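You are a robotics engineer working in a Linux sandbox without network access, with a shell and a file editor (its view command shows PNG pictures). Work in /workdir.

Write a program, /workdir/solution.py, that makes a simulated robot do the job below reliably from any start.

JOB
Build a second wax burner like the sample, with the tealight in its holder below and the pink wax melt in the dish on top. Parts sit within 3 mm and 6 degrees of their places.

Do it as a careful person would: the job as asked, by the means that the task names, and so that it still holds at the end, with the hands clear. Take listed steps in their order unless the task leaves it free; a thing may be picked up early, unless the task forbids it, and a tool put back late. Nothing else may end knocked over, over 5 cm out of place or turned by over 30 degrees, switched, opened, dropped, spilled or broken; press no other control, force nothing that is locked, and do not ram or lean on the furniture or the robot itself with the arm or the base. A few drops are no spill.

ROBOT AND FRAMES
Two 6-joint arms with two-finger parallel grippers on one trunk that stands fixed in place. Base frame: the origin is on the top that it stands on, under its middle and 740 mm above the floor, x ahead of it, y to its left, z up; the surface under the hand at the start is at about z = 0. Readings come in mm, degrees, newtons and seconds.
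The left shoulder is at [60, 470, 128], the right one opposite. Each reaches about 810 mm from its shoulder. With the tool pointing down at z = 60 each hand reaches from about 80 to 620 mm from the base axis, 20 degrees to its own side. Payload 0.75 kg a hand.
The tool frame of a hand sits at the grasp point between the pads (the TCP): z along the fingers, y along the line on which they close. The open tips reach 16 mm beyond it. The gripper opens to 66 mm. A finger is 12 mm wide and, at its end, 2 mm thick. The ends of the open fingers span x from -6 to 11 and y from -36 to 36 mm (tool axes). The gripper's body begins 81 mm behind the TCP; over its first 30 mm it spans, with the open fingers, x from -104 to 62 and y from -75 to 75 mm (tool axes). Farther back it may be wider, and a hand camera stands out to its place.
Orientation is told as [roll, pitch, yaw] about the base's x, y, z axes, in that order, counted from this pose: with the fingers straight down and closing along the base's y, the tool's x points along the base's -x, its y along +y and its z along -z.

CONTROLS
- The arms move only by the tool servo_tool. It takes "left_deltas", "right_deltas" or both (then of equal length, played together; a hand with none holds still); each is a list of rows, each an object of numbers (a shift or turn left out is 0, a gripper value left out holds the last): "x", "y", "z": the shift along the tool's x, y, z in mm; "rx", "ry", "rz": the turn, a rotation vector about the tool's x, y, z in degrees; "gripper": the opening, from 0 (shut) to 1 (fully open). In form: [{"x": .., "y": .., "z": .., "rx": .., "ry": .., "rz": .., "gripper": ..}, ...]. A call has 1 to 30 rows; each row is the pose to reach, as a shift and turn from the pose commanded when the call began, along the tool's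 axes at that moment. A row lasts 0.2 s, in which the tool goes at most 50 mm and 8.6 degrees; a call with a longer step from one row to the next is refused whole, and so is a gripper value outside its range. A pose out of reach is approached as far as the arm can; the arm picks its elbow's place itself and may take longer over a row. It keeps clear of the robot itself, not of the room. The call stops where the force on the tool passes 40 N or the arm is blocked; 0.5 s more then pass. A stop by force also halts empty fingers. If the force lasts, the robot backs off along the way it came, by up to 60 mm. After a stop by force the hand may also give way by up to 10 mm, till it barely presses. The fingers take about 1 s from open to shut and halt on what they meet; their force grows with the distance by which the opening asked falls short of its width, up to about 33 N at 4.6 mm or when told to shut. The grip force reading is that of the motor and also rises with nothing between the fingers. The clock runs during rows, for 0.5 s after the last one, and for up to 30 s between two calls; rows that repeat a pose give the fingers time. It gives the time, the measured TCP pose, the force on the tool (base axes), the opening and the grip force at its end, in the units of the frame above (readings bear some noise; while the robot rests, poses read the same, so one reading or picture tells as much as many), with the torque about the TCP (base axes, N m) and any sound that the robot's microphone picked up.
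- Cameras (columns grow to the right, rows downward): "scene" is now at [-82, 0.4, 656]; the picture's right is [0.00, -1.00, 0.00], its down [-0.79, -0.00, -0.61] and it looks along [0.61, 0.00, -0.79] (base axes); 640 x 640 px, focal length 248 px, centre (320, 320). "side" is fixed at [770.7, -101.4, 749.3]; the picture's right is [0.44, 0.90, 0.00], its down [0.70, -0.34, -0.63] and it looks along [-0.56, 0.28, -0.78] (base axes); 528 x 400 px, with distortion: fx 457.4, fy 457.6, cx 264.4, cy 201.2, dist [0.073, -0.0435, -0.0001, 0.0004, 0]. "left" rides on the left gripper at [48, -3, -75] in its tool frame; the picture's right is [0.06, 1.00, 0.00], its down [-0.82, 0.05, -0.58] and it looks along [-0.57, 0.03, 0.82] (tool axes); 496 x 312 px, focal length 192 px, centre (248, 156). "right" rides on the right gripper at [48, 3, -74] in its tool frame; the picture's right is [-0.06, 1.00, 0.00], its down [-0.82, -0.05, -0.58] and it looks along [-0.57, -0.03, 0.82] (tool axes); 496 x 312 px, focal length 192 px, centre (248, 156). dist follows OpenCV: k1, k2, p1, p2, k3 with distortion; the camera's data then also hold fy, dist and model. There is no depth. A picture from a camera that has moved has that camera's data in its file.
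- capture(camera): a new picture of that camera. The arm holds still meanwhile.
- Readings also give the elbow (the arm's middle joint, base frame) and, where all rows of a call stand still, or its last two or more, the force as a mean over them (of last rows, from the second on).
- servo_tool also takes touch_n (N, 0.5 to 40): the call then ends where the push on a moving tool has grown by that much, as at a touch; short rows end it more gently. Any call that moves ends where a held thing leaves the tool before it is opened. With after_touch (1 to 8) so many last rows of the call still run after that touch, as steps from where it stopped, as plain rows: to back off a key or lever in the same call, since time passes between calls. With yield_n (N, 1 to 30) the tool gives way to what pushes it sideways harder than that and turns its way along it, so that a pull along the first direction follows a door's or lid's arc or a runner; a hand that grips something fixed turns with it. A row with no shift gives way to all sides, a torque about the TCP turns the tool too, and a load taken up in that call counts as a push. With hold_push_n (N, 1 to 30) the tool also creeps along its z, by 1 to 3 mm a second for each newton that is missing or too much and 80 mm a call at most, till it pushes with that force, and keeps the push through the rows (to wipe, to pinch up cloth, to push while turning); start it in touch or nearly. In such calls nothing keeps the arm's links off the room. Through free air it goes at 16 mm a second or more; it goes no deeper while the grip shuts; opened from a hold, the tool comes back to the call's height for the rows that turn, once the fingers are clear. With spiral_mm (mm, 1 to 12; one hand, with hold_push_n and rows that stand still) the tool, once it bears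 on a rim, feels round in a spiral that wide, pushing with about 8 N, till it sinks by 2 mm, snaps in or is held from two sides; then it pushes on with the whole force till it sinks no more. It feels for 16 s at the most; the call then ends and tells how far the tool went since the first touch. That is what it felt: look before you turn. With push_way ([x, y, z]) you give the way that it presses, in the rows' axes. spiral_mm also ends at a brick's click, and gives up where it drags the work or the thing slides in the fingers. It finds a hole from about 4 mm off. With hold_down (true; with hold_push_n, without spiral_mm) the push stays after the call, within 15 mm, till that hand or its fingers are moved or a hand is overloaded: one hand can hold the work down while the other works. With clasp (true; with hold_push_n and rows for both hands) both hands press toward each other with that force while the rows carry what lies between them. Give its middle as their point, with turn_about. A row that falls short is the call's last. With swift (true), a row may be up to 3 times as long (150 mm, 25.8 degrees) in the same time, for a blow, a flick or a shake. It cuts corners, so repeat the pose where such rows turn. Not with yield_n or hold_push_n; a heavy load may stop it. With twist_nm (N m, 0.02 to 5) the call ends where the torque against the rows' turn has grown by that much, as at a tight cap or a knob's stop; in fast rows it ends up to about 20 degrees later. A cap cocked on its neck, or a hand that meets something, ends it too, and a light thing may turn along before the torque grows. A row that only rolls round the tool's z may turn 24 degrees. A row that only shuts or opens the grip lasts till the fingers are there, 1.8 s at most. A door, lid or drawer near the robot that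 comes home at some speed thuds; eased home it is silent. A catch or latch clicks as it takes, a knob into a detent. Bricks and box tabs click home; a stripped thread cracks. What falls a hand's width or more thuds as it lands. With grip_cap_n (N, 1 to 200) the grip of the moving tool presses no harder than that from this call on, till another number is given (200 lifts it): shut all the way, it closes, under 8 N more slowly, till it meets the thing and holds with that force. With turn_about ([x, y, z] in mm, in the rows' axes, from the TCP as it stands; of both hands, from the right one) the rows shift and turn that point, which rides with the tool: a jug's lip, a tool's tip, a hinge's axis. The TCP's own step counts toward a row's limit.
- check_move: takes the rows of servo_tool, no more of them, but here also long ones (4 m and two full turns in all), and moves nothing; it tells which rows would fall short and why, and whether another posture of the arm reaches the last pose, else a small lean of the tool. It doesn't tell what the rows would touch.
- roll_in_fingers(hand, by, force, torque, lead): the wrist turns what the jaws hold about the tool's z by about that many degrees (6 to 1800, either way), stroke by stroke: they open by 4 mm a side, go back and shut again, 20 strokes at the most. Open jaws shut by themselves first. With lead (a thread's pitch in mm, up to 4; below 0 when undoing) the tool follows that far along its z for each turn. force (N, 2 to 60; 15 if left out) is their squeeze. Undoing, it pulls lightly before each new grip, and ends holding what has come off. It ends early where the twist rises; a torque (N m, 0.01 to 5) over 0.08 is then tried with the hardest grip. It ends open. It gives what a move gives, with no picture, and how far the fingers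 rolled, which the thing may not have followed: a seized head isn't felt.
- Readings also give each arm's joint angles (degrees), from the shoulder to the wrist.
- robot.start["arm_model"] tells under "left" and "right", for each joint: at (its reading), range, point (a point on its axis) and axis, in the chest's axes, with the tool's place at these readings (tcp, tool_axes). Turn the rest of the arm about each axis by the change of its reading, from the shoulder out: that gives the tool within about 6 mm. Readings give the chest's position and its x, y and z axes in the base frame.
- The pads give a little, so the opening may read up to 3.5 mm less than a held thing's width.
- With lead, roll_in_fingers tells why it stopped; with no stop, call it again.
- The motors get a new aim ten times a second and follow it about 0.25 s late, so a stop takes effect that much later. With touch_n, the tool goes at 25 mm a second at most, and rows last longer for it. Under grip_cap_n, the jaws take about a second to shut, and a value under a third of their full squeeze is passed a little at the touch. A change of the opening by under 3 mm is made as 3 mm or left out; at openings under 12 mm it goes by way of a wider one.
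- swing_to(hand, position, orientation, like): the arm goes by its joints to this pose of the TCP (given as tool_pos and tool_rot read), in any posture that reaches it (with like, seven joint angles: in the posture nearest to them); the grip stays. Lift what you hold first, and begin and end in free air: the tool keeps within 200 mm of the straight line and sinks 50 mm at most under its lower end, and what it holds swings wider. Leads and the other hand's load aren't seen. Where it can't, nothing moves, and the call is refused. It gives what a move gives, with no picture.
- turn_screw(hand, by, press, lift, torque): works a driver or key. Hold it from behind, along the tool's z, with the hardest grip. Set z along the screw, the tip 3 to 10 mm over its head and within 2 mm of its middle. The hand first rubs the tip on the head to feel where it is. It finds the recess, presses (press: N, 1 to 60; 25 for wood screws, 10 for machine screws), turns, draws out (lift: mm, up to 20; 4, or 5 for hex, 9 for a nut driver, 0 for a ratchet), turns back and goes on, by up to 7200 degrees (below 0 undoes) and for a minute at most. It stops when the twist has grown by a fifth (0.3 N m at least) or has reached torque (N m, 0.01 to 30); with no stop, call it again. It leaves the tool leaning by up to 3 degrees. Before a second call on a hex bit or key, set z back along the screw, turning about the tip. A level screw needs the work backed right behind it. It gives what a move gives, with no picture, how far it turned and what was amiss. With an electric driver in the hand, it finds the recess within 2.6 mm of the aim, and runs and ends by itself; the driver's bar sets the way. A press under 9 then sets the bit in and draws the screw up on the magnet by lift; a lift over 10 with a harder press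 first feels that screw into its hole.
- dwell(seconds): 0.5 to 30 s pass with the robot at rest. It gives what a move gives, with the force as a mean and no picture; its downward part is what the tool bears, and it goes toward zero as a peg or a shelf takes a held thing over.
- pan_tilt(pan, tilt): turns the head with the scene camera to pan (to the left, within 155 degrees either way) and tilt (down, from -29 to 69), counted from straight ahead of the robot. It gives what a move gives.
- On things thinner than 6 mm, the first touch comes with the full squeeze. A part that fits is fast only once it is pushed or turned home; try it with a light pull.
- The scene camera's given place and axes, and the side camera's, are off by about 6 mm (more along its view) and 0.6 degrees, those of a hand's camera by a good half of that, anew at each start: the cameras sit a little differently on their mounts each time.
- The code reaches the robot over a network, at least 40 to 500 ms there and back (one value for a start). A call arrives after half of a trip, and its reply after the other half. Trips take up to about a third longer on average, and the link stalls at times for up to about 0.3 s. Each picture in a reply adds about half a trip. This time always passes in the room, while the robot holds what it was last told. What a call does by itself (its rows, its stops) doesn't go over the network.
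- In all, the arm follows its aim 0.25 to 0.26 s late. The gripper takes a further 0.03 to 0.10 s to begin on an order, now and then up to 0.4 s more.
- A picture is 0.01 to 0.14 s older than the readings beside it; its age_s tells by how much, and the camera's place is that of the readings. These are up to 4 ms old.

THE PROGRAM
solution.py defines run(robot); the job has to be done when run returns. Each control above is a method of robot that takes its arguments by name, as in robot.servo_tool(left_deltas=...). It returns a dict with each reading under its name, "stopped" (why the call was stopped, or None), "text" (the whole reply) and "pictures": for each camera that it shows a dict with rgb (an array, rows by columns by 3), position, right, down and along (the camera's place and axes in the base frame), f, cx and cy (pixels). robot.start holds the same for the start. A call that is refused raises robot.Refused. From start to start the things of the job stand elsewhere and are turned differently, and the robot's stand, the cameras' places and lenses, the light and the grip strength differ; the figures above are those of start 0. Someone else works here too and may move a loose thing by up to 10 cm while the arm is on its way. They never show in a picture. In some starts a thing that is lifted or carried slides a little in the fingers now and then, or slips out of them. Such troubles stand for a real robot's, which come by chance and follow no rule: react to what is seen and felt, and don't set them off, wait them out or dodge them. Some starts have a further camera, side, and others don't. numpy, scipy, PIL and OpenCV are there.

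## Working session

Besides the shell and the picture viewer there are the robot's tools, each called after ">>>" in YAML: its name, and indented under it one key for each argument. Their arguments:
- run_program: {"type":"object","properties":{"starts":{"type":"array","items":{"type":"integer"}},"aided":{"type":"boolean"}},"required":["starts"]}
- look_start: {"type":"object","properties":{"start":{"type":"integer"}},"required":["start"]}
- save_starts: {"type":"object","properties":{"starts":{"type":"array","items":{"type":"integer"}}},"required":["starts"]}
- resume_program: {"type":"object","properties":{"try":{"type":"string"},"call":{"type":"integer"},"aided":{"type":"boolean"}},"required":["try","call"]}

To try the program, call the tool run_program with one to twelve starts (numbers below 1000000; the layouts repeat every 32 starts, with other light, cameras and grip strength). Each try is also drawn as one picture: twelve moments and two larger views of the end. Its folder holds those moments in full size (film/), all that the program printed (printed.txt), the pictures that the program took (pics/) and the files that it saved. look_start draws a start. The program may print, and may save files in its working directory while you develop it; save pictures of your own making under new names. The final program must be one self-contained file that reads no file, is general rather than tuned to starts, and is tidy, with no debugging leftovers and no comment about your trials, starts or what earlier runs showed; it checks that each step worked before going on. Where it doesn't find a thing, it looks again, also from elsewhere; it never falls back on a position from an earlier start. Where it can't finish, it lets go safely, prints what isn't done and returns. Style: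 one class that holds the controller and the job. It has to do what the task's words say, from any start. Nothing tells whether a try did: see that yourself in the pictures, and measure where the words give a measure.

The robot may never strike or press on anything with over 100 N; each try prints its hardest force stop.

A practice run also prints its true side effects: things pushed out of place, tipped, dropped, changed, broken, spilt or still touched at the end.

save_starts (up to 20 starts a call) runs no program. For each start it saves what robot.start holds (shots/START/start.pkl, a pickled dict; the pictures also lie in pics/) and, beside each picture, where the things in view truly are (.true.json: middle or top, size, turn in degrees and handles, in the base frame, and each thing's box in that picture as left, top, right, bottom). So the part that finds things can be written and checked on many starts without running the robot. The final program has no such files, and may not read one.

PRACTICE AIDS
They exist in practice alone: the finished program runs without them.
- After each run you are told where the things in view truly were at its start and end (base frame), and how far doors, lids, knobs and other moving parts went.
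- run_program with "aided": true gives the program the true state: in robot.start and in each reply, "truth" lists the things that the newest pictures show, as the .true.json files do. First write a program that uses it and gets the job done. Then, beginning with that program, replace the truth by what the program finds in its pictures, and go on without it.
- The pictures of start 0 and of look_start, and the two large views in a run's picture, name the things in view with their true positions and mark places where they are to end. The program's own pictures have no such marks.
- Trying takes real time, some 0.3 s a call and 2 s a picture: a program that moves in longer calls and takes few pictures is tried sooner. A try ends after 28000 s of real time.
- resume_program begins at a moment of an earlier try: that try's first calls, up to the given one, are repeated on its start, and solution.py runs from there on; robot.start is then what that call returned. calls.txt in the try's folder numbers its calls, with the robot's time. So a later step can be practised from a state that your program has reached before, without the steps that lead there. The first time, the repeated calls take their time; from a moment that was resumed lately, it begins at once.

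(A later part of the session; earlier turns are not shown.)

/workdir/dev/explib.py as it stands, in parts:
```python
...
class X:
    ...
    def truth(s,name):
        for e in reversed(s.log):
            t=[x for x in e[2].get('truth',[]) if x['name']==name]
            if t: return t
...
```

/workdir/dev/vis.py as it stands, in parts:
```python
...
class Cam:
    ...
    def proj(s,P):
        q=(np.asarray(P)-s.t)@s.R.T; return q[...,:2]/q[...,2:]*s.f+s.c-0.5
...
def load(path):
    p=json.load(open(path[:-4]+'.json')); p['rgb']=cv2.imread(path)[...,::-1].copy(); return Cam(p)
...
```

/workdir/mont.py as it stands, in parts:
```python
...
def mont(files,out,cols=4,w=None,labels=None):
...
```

View /workdir/pics/z.png

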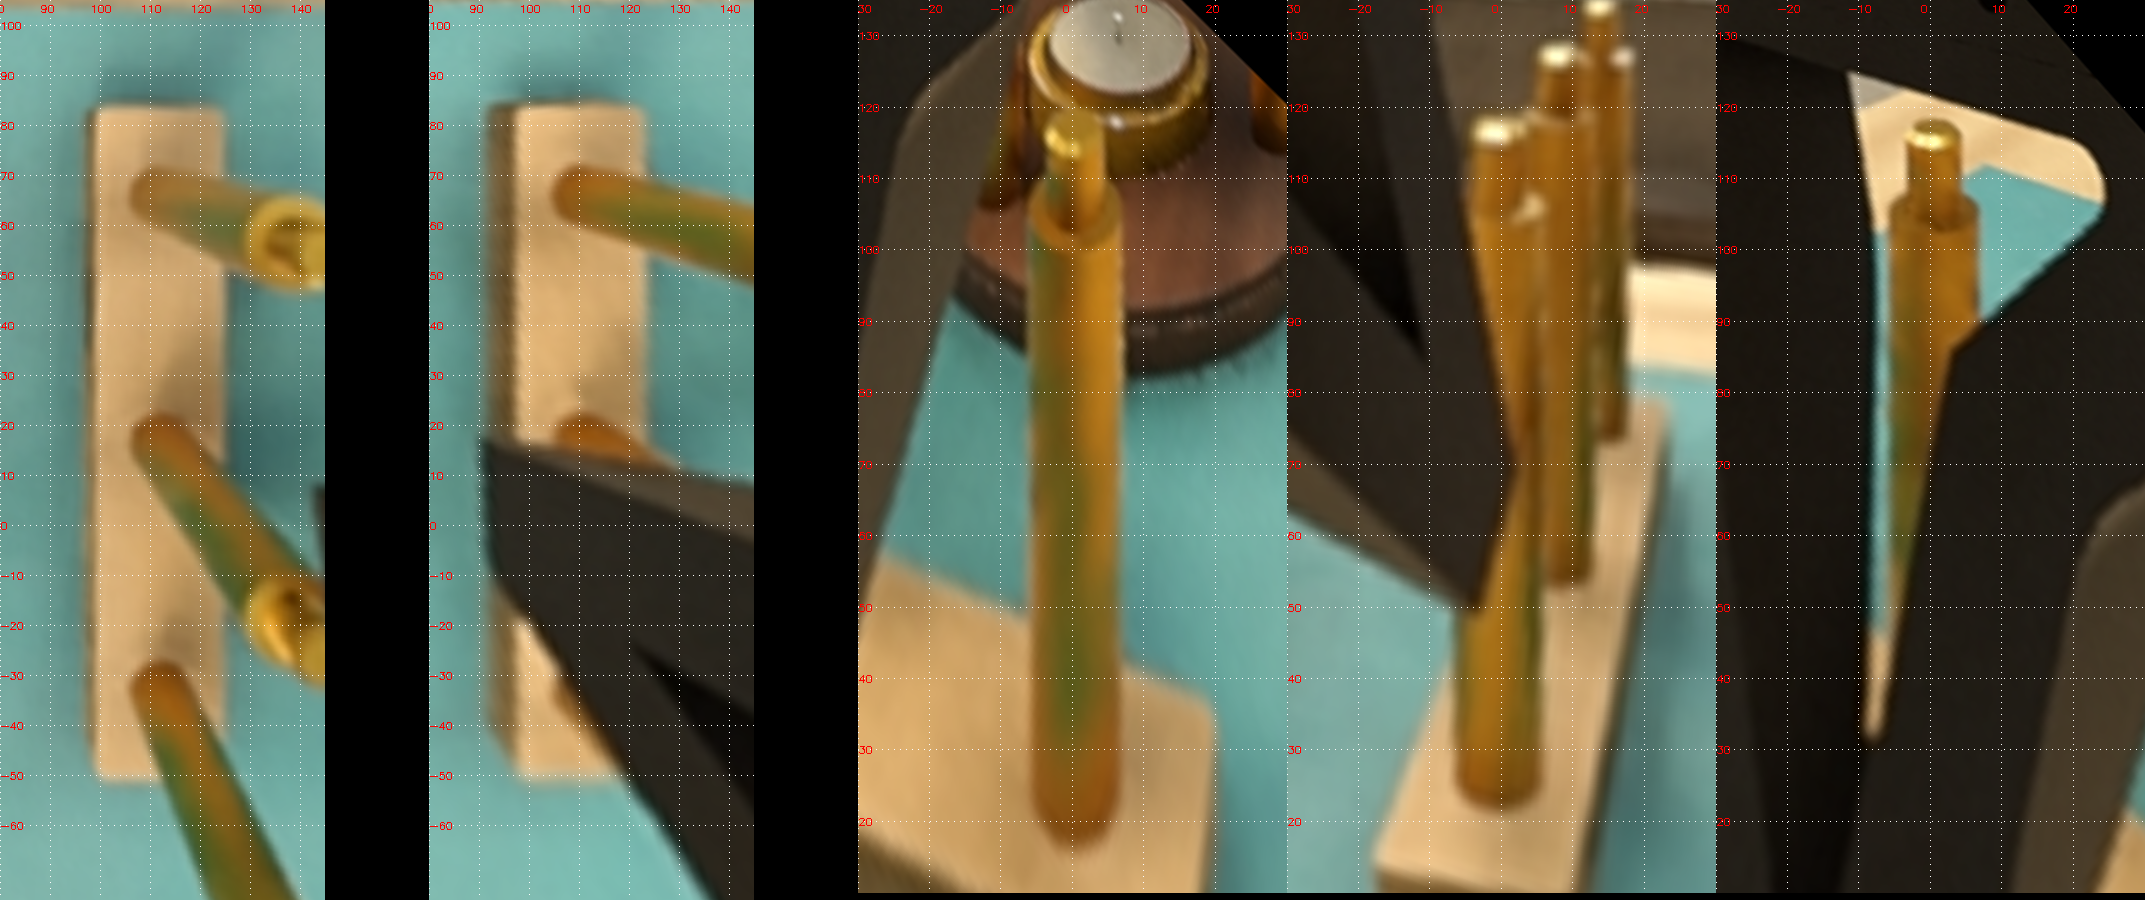

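View /workdir/pics/z2.png

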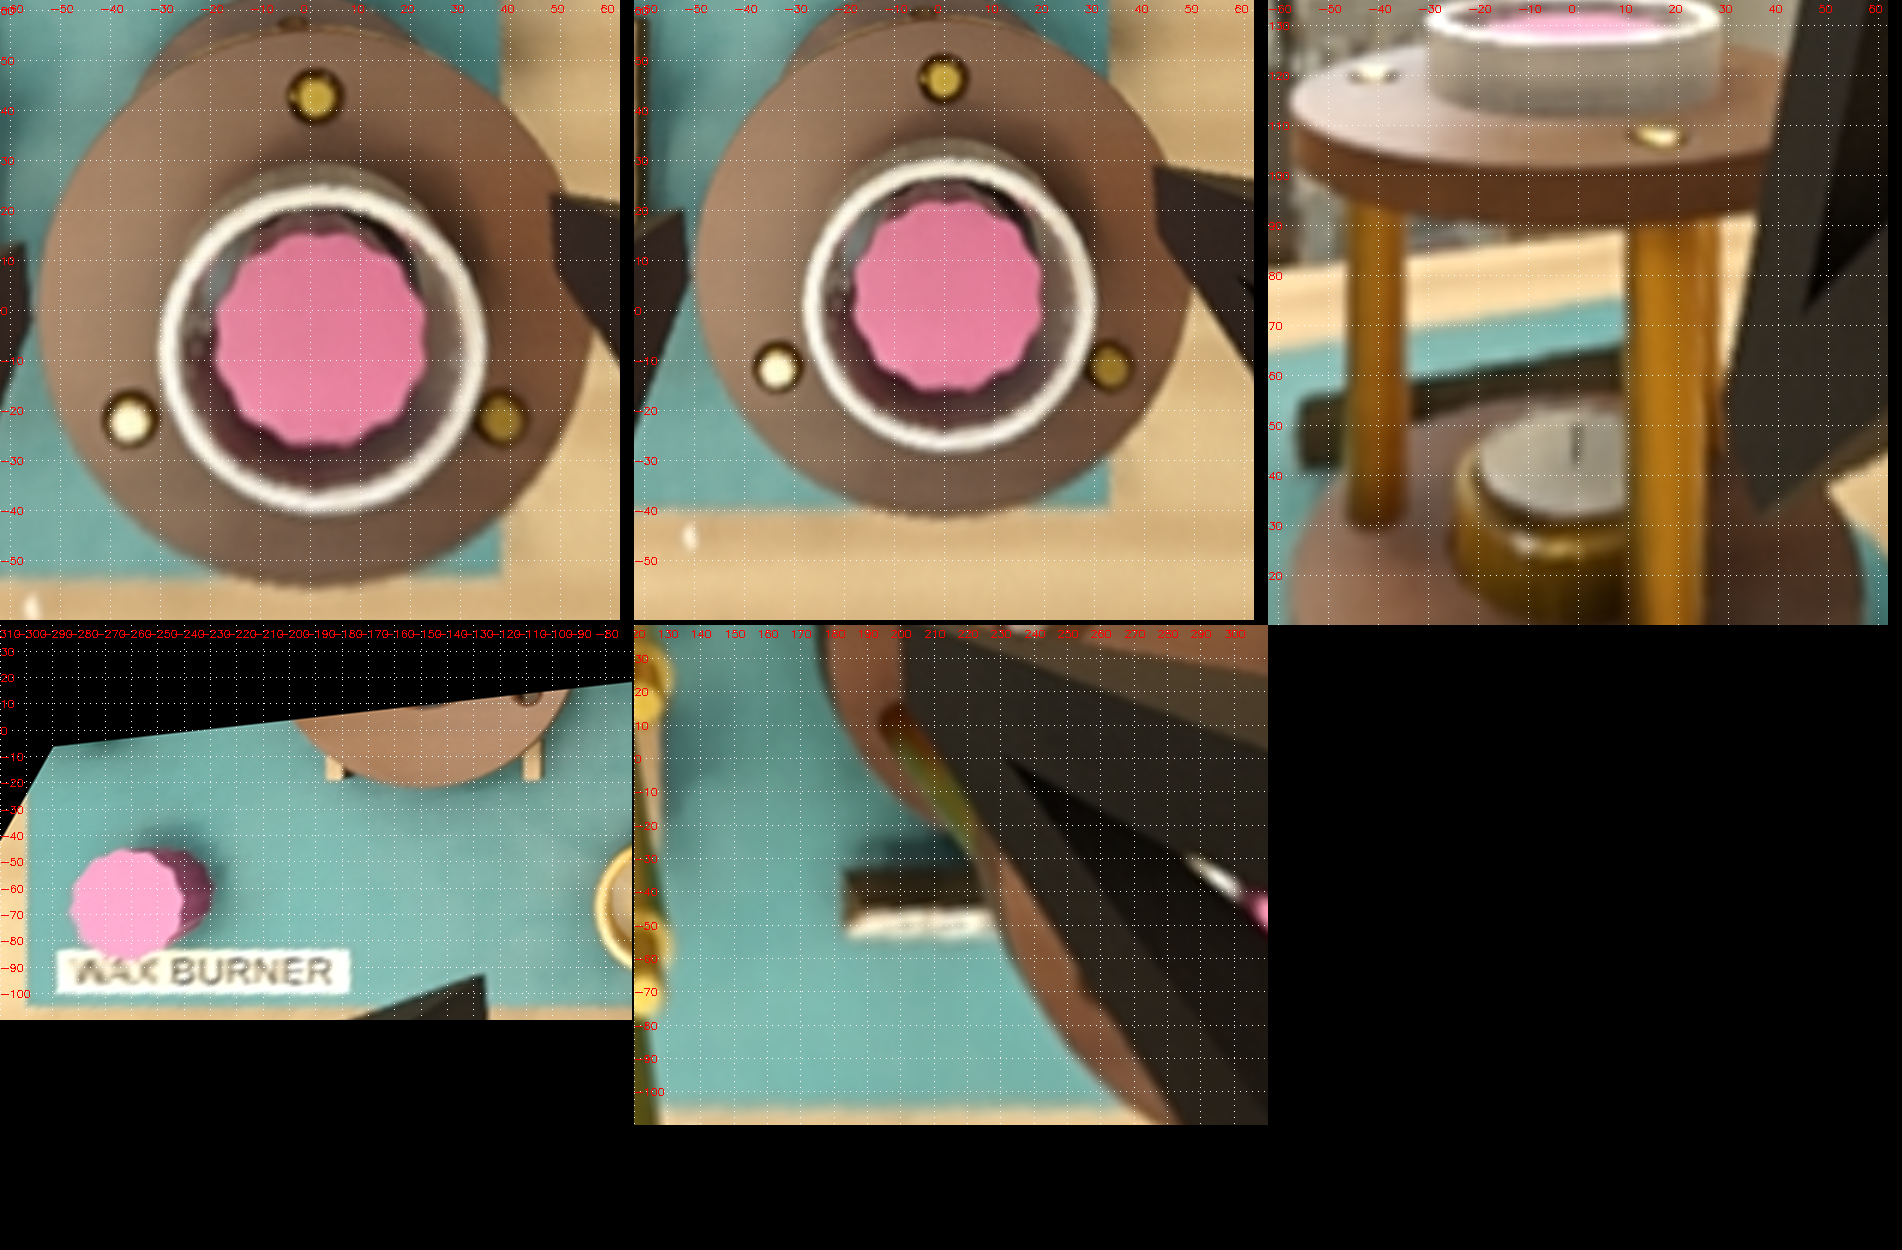

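```bash
cd /workdir; cat > dev/t9.py <<'E'
import sys,pickle; sys.path.insert(0,'dev'); sys.path.insert(0,'.')
from vis import *; from mont import mont; from truth import truth
ims=[];F=[]
for s in range(32):
    st=pickle.load(open(f'shots/{s}/start.pkl','rb')); c=Cam(st['pictures']['scene']); D=truth(s)
    b=D['base'][0]; y=np.radians(b['yaw']); K=np.array([[np.cos(y),-np.sin(y),0],[np.sin(y),np.cos(y),0],[0,0,1]]); o=np.array([*b['centre'][:2],0])-K@[0,38,0]
    A,B=np.meshgrid(np.arange(-400,320,1.5),np.arange(210,-180,-1.5))
    uv=c.proj(o+np.stack([A,B,A*0+22],-1)@K.T).astype(np.float32); im=cv2.remap(c.rgb,uv[...,0],uv[...,1],cv2.INTER_CUBIC)
    ims.append(im[...,::-1].copy())
    l=np.log(im.astype(float)+10); rg=l[...,0]-l[...,1]; bg=l[...,2]-l[...,1]
    print(s,np.median(im[:40].reshape(-1,3),0),np.median(rg[:40]).round(2),np.median(bg[:40]).round(2),'teal',np.median(im[170:195,250:330].reshape(-1,3),0),np.median(rg[170:195,250:330]).round(2),np.median(bg[170:195,250:330]).round(2))
mont(ims,'pics/z.png',4,None,range(32))
E
python3 dev/t9.py
```

```text
0 [208. 178. 130.] 0.15 -0.3 teal [101. 152. 144.] -0.38 -0.05
1 [198. 168. 123.] 0.15 -0.29 teal [ 96. 145. 137.] -0.38 -0.05
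2 [221. 185. 133.] 0.16 -0.31 teal [102. 152. 141.] -0.38 -0.07
3 [199. 162. 115.] 0.19 -0.32 teal [ 95. 139. 129.] -0.36 -0.07
4 [214. 178. 128.] 0.17 -0.31 teal [102. 153. 143.] -0.37 -0.06
5 [205. 174. 127.] 0.15 -0.3 teal [ 99. 149. 140.] -0.38 -0.05
6 [214. 175. 126.] 0.19 -0.3 teal [107. 151. 142.] -0.33 -0.06
7 [225. 183. 131.] 0.19 -0.32 teal [115. 159. 149.] -0.3 -0.06
8 [226. 191. 139.] 0.16 -0.3 teal [113. 167. 159.] -0.37 -0.05
9 [215. 178. 129.] 0.17 -0.3 teal [105. 155. 146.] -0.36 -0.05
10 [213. 178. 129.] 0.17 -0.3 teal [102. 153. 146.] -0.38 -0.05
11 [211. 178. 131.] 0.15 -0.29 teal [ 97. 153. 145.] -0.42 -0.04
12 [182. 158. 118.] 0.13 -0.27 teal [ 81. 129. 126.] -0.43 -0.03
13 [187. 158. 115.] 0.15 -0.3 teal [ 86. 134. 128.] -0.41 -0.04
14 [199. 163. 116.] 0.19 -0.32 teal [102. 147. 137.] -0.34 -0.07
15 [217. 184. 134.] 0.15 -0.29 teal [104. 159. 151.] -0.39 -0.04
16 [215. 180. 131.] 0.17 -0.29 teal [100. 153. 146.] -0.4 -0.05
17 [232. 196. 145.] 0.16 -0.28 teal [120. 175. 168.] -0.35 -0.04
18 [204. 170. 123.] 0.17 -0.3 teal [101. 150. 141.] -0.38 -0.06
19 [201. 170. 119.] 0.15 -0.33 teal [101. 149. 139.] -0.36 -0.06
20 [223. 188. 139.] 0.16 -0.29 teal [103. 159. 152.] -0.4 -0.04
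21 [214. 183. 134.] 0.15 -0.29 teal [101. 153. 144.] -0.38 -0.06
22 [199. 167. 125.] 0.17 -0.26 teal [ 93. 140. 138.] -0.38 -0.01
23 [228. 181. 126.] 0.21 -0.34 teal [112. 156. 142.] -0.31 -0.09
24 [210. 177. 129.] 0.16 -0.3 teal [101. 153. 146.] -0.39 -0.04
25 [220. 188. 137.] 0.15 -0.3 teal [105. 158. 150.] -0.39 -0.05
26 [199. 172. 127.] 0.13 -0.28 teal [ 92. 141. 133.] -0.41 -0.03
27 [189. 162. 121.] 0.15 -0.27 teal [100. 150. 149.] -0.37 -0.01
28 [224. 189. 139.] 0.15 -0.29 teal [105. 161. 154.] -0.4 -0.04
29 [200. 172. 121.] 0.14 -0.33 teal [ 97. 151. 139.] -0.41 -0.08
30 [208. 170. 122.] 0.19 -0.31 teal [105. 150. 142.] -0.33 -0.05
31 [217. 182. 129.] 0.16 -0.32 teal [105. 154. 139.] -0.35 -0.09
```

View /workdir/pics/z.png

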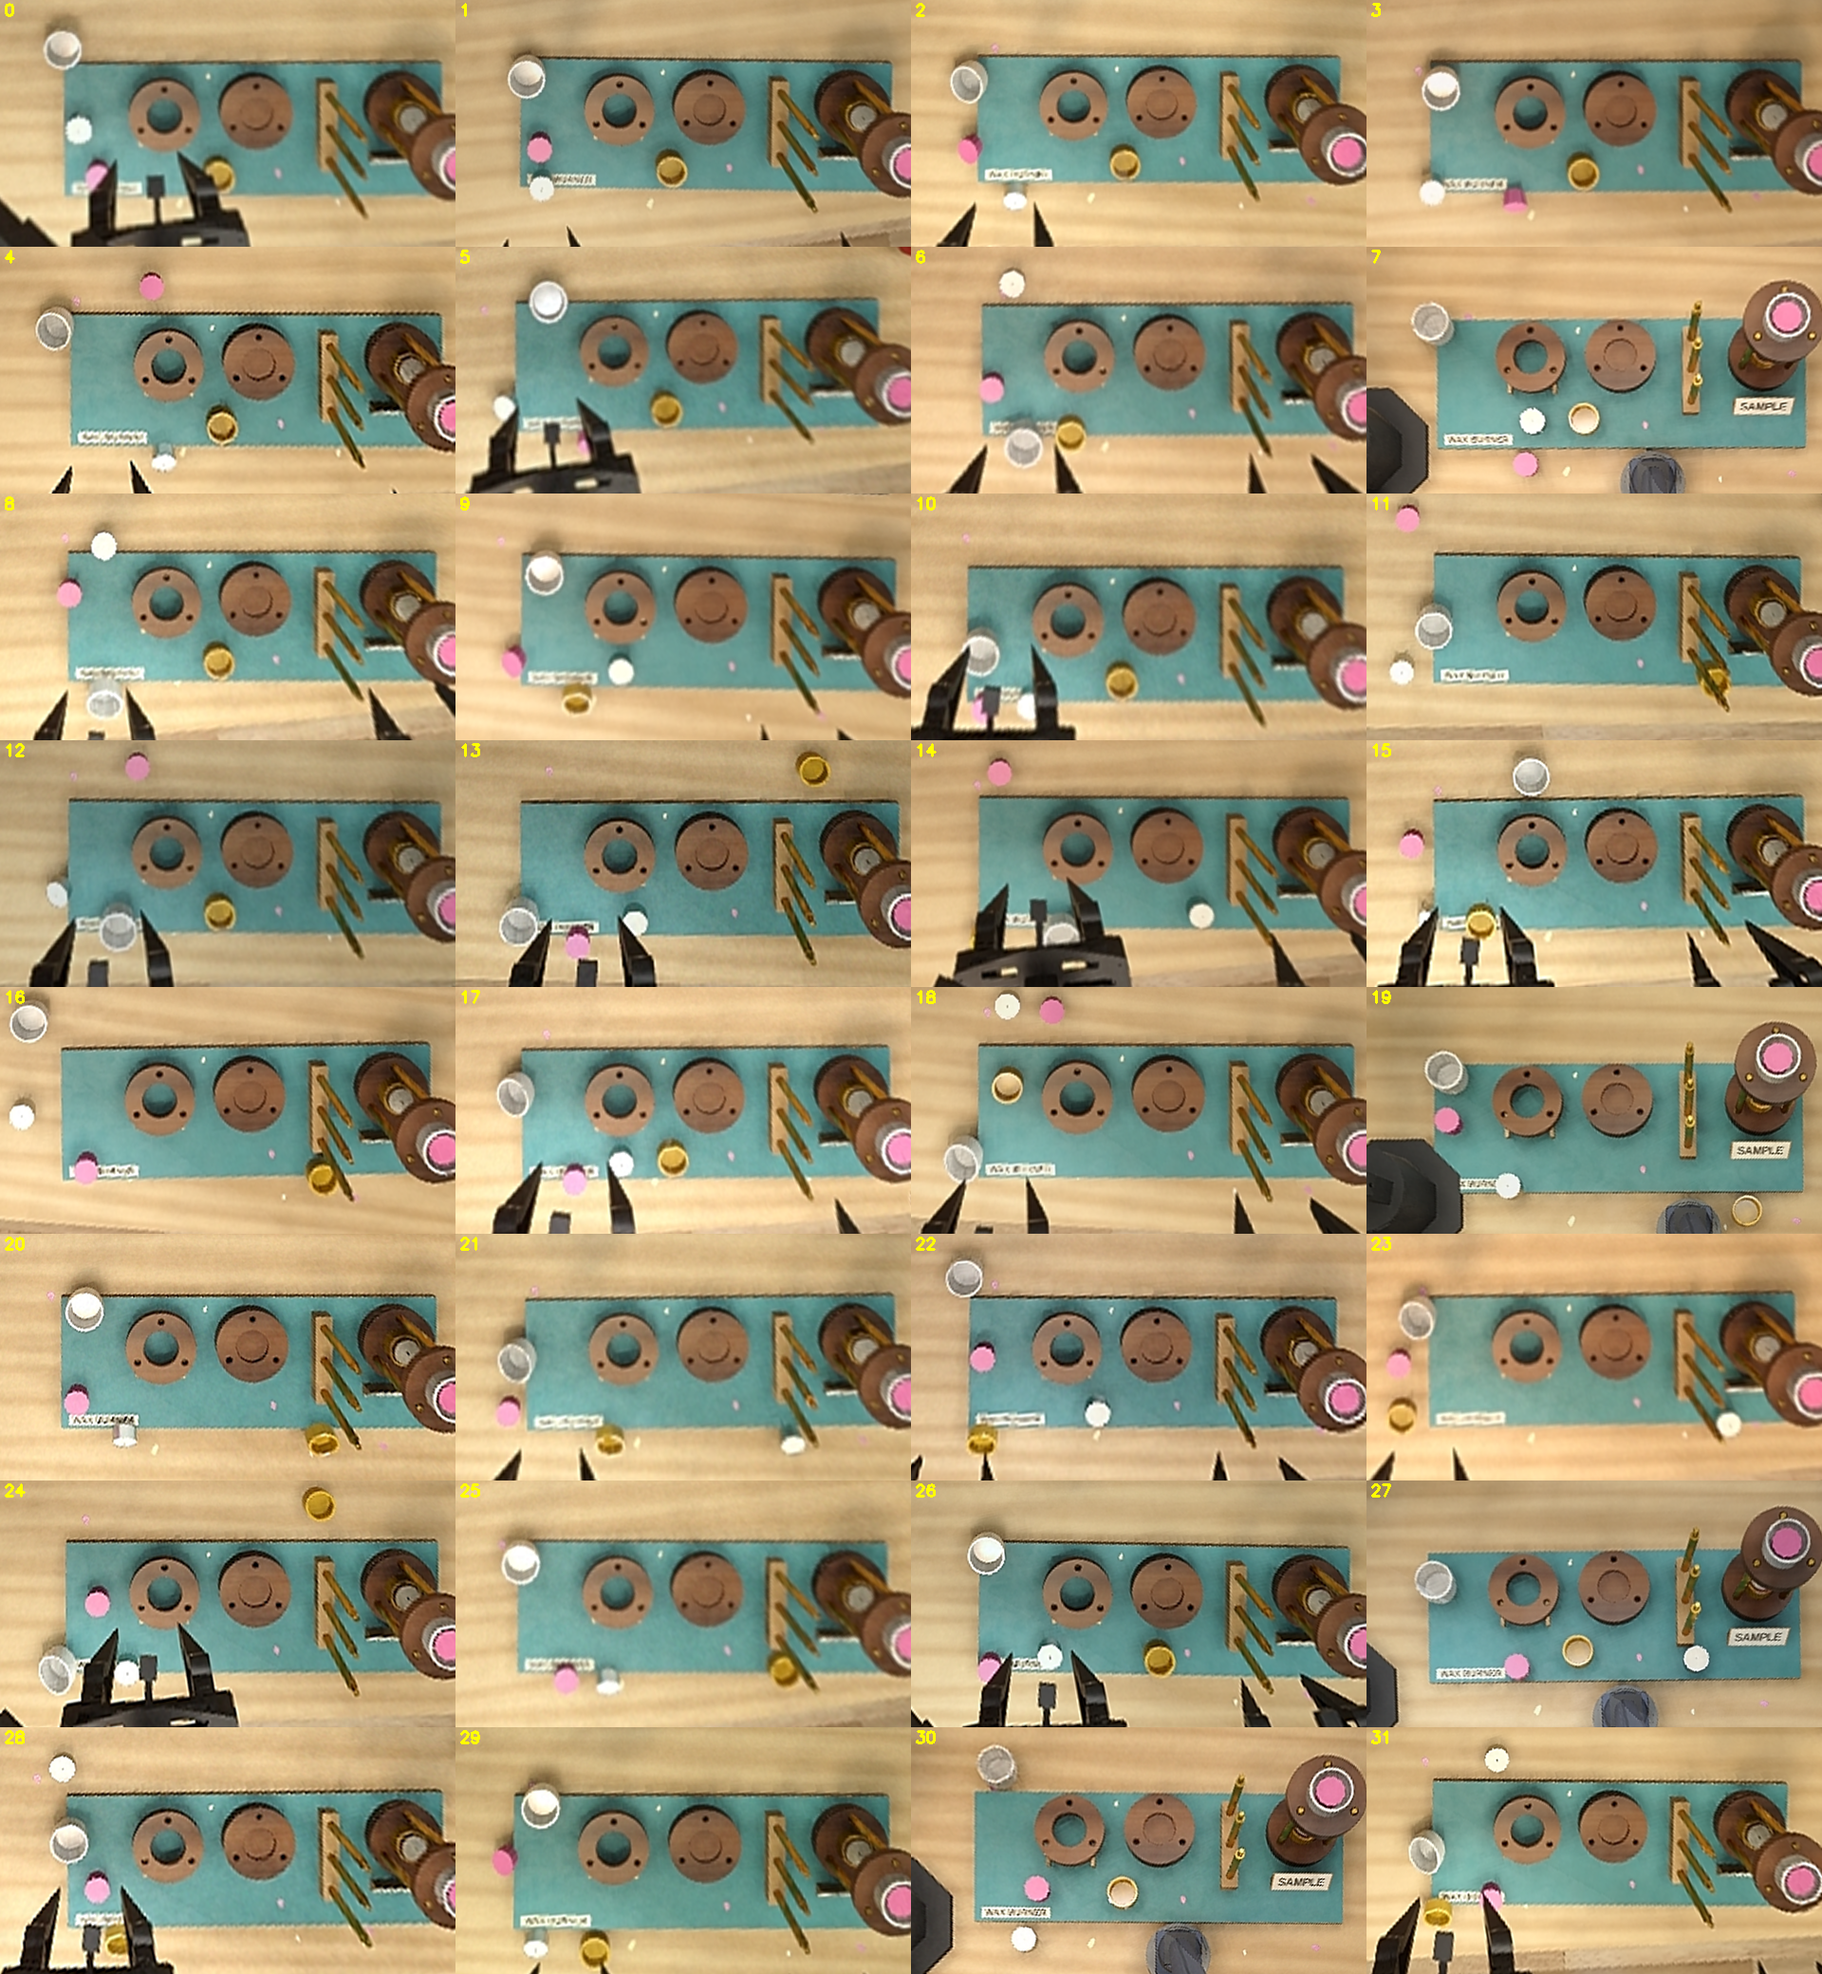

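```bash
cd /workdir; ls; ls dev runs; cat dev/vis.py; cat dev/explib.py; cat dev/truth.py; cat mont.py
```

```text
dev
mont.py
pics
runs
shots
solution.py
start0
summ.py
dev:
cams0.pkl
crop.py
explib.py
t1.py
t2.py
t3.py
t4.py
t5.py
t6.py
t7.py
t8.py
t9.py
truth.py
vis.py

runs:
003_start6
004_start0
005_start0
import numpy as np, cv2, json
from scipy.spatial.transform import Rotation as Rot
from scipy.optimize import least_squares
from scipy.ndimage import map_coordinates
np.set_printoptions(precision=2,suppress=True,linewidth=200)
DOWN=np.diag([-1.,1,-1])
def rpy(r): return Rot.from_euler('xyz',r,degrees=True).as_matrix()@DOWN
class Cam:
    def __init__(s,p):
        s.rgb=p['rgb']; s.t=np.array(p['position'],float); R=np.array([p['right'],p['down'],p['along']],float)
        u,_,v=np.linalg.svd(R); s.R=u@v; s.f=p['f']; s.c=np.array([p['cx'],p['cy']])
    def moved(s,x):
        import copy; o=copy.copy(s); o.t=s.t+x[:3]; o.R=s.R@Rot.from_rotvec(x[3:6],degrees=True).as_matrix().T; return o
    def proj(s,P):
        q=(np.asarray(P)-s.t)@s.R.T; return q[...,:2]/q[...,2:]*s.f+s.c-0.5
    def ray(s,uv):
        uv=np.asarray(uv,float); d=np.concatenate([(uv+0.5-s.c)/s.f,np.ones(uv.shape[:-1]+(1,))],-1); return d@s.R
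    def hit(s,uv,z):
        d=s.ray(uv); return s.t+d*((z-s.t[2])/d[...,2:])
    def rect(s,c,z,half,res=0.25):
        g=np.arange(-half,half,res); X,Y=np.meshgrid(g,g,indexing='ij')
        uv=s.proj(np.stack([c[0]+X,c[1]+Y,np.full_like(X,z)],-1)).astype(np.float32)
        return cv2.remap(s.rgb,uv[...,0],uv[...,1],cv2.INTER_CUBIC)
def load(path):
    p=json.load(open(path[:-4]+'.json')); p['rgb']=cv2.imread(path)[...,::-1].copy(); return Cam(p)
def circle(c,r,n=60,a0=0,a1=360):
    a=np.radians(np.linspace(a0,a1,n,endpoint=False)); return np.array(c)+r*np.stack([np.cos(a),np.sin(a),0*a],1), np.stack([-np.sin(a),np.cos(a),0*a],1)
def edges(cam,P,T,rng):
    uv=cam.proj(P); d=cam.proj(P+0.1*T)-uv; d/=np.linalg.norm(d,axis=1,keepdims=True); n=np.stack([d[:,1],-d[:,0]],1)
    s=np.arange(-rng-1,rng+1.01,0.25); q=uv[:,None]+n[:,None]*s[None,:,None]
    im=cam.rgb.astype(np.float32); q=q.astype(np.float32)
    pr=cv2.remap(im,q[...,0],q[...,1],cv2.INTER_CUBIC)
    g=np.linalg.norm(pr[:,6:]-pr[:,:-6],axis=2); ss=s[3:-3]
    k=g[:,1:-1].argmax(1)+1; i=np.arange(len(P)); a,b,c=g[i,k-1],g[i,k],g[i,k+1]
    off=ss[k]+0.25*np.clip((a-c)/(2*(a-2*b+c)-1e-6),-1,1)
    e=uv+n*off[:,None]
    ok=(b>12)&(k>1)&(k<g.shape[1]-2)&(uv[:,0]>3)&(uv[:,1]>3)&(uv[:,0]<im.shape[1]-4)&(uv[:,1]<im.shape[0]-4)
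    return e,n,ok
def draw(cam,Ps,sc=3,pts=None):
    im=cv2.resize(cam.rgb[...,::-1],None,fx=sc,fy=sc,interpolation=cv2.INTER_CUBIC)
    for P in Ps:
        for u in cam.proj(P): cv2.circle(im,tuple(np.round((u+0.5)*sc-0.5).astype(int).tolist()),1,(0,255,0),-1)
    return im
import numpy as np, pickle, time
from scipy.spatial.transform import Rotation as Rot
DOWN=np.diag([-1.,1,-1])
def rpy(r): return Rot.from_euler('xyz',r,degrees=True).as_matrix()@DOWN
class X:
    def __init__(s,robot):
        s.r=robot; s.last=robot.start; s.log=[('start',{},robot.start)]
    def call(s,name,**k):
        t=time.time()
        o=getattr(s.r,name)(**k); s.log.append((name,k,o))
        if 'left_tool_pos' in o: s.last=o
        return o
    def pose(s,h): return np.array(s.last[h+'_tool_pos']),rpy(s.last[h+'_tool_rot'])
    def delta(s,h,d,rv=(0,0,0),g=None,speed=25,hold=1,**k):
        d=np.array(d,float);rv=np.array(rv,float)
        n=int(max(1,np.ceil(np.linalg.norm(d)/speed),np.ceil(np.linalg.norm(rv)/6)))
        rows=[]
        for i in list(range(1,n+1))+[n]*hold:
            f=i/n
            r=dict(zip(('x','y','z','rx','ry','rz'),map(float,np.r_[d*f,rv*f])))
            if g is not None: r['gripper']=g
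            rows.append(r)
        return s.call('servo_tool',**{h+'_deltas':rows[:30]},**k)
    def go(s,h,p,R,it=1,**k):
        for i in range(it):
            p0,R0=s.pose(h)
            o=s.delta(h,R0.T@(np.array(p)-p0),Rot.from_matrix(R0.T@R).as_rotvec(degrees=True),**k)
            print('go',h,np.round(p,1),'->',o[h+'_tool_pos'],o[h+'_tool_rot'],o[h+'_ft_force'],o['stopped'],o['time'],list(o.get('pictures',{})))
        return o
    def save(s): pickle.dump(s.log,open('log.pkl','wb'))
    def truth(s,name):
        for e in reversed(s.log):
            t=[x for x in e[2].get('truth',[]) if x['name']==name]
            if t: return t
J6=[0,1,3,4,5,6]
class Kin:
    def __init__(s,st,h):
        m=st['arm_model'][h]; o=np.array(st['chest position'])
        s.at=np.array(m['at'])[J6]; s.pt=np.array(m['point'])[J6]+o; s.ax=np.array(m['axis'])[J6]; s.ax/=np.linalg.norm(s.ax,axis=1,keepdims=True)
        s.p=np.array(m['tcp'])+o; u,_,v=np.linalg.svd(np.array(m['tool_axes']).T); s.R=u@v
    def fk(s,q,jac=False):
        R=np.eye(3);t=np.zeros(3);A=[];P=[]
        for a,p,d in zip(s.ax,s.pt,q-s.at):
            A.append(R@a);P.append(R@p+t)
            r=Rot.from_rotvec(a*d,degrees=True).as_matrix(); t=R@(p-r@p)+t; R=R@r
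        p=R@s.p+t
        if jac: return p,R@s.R,np.vstack([np.cross(A,p-np.array(P)).T*np.pi/180,np.array(A).T])
        return p,R@s.R
    def ik(s,p,R,q):
        q=np.array(q,float)
        for i in range(20):
            p0,R0,J=s.fk(q,True); e=np.r_[p-p0,Rot.from_matrix(R@R0.T).as_rotvec(degrees=True)]
            q+=np.linalg.solve(J,e)
            if abs(e).max()<1e-4: break
        return q
import json,glob,numpy as np
def truth(s):
    T={}
    for f in sorted(glob.glob(f'/workdir/shots/{s%32}/pics/*.true.json')):
        for t in json.load(open(f))['things']: T[(t['name'],tuple(t['centre']))]=t
    D={}
    for k,t in sorted(T.items()): D.setdefault(k[0].split()[-1],[]).append(t)
    return D
import sys,cv2,numpy as np
def mont(files,out,cols=4,w=None,labels=None):
    ims=[cv2.imread(f) if isinstance(f,str) else f for f in files]
    if w: ims=[cv2.resize(i,(w,int(i.shape[0]*w/i.shape[1])),interpolation=cv2.INTER_AREA if w<i.shape[1] else cv2.INTER_CUBIC) for i in ims]
    H=max(i.shape[0] for i in ims);W=max(i.shape[1] for i in ims)
    rows=(len(ims)+cols-1)//cols
    M=np.zeros((rows*H,cols*W,3),np.uint8)
    for k,i in enumerate(ims):
        r,c=divmod(k,cols);M[r*H:r*H+i.shape[0],c*W:c*W+i.shape[1]]=i
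        if labels: cv2.putText(M,str(labels[k]),(c*W+4,r*H+16),0,0.55,(0,255,255),2)
    cv2.imwrite(out,M)
if __name__=='__main__':
    mont(sys.argv[4:],sys.argv[1],int(sys.argv[2]),int(sys.argv[3]) or None,[f.split('/')[-1][:-4] for f in sys.argv[4:]])
```

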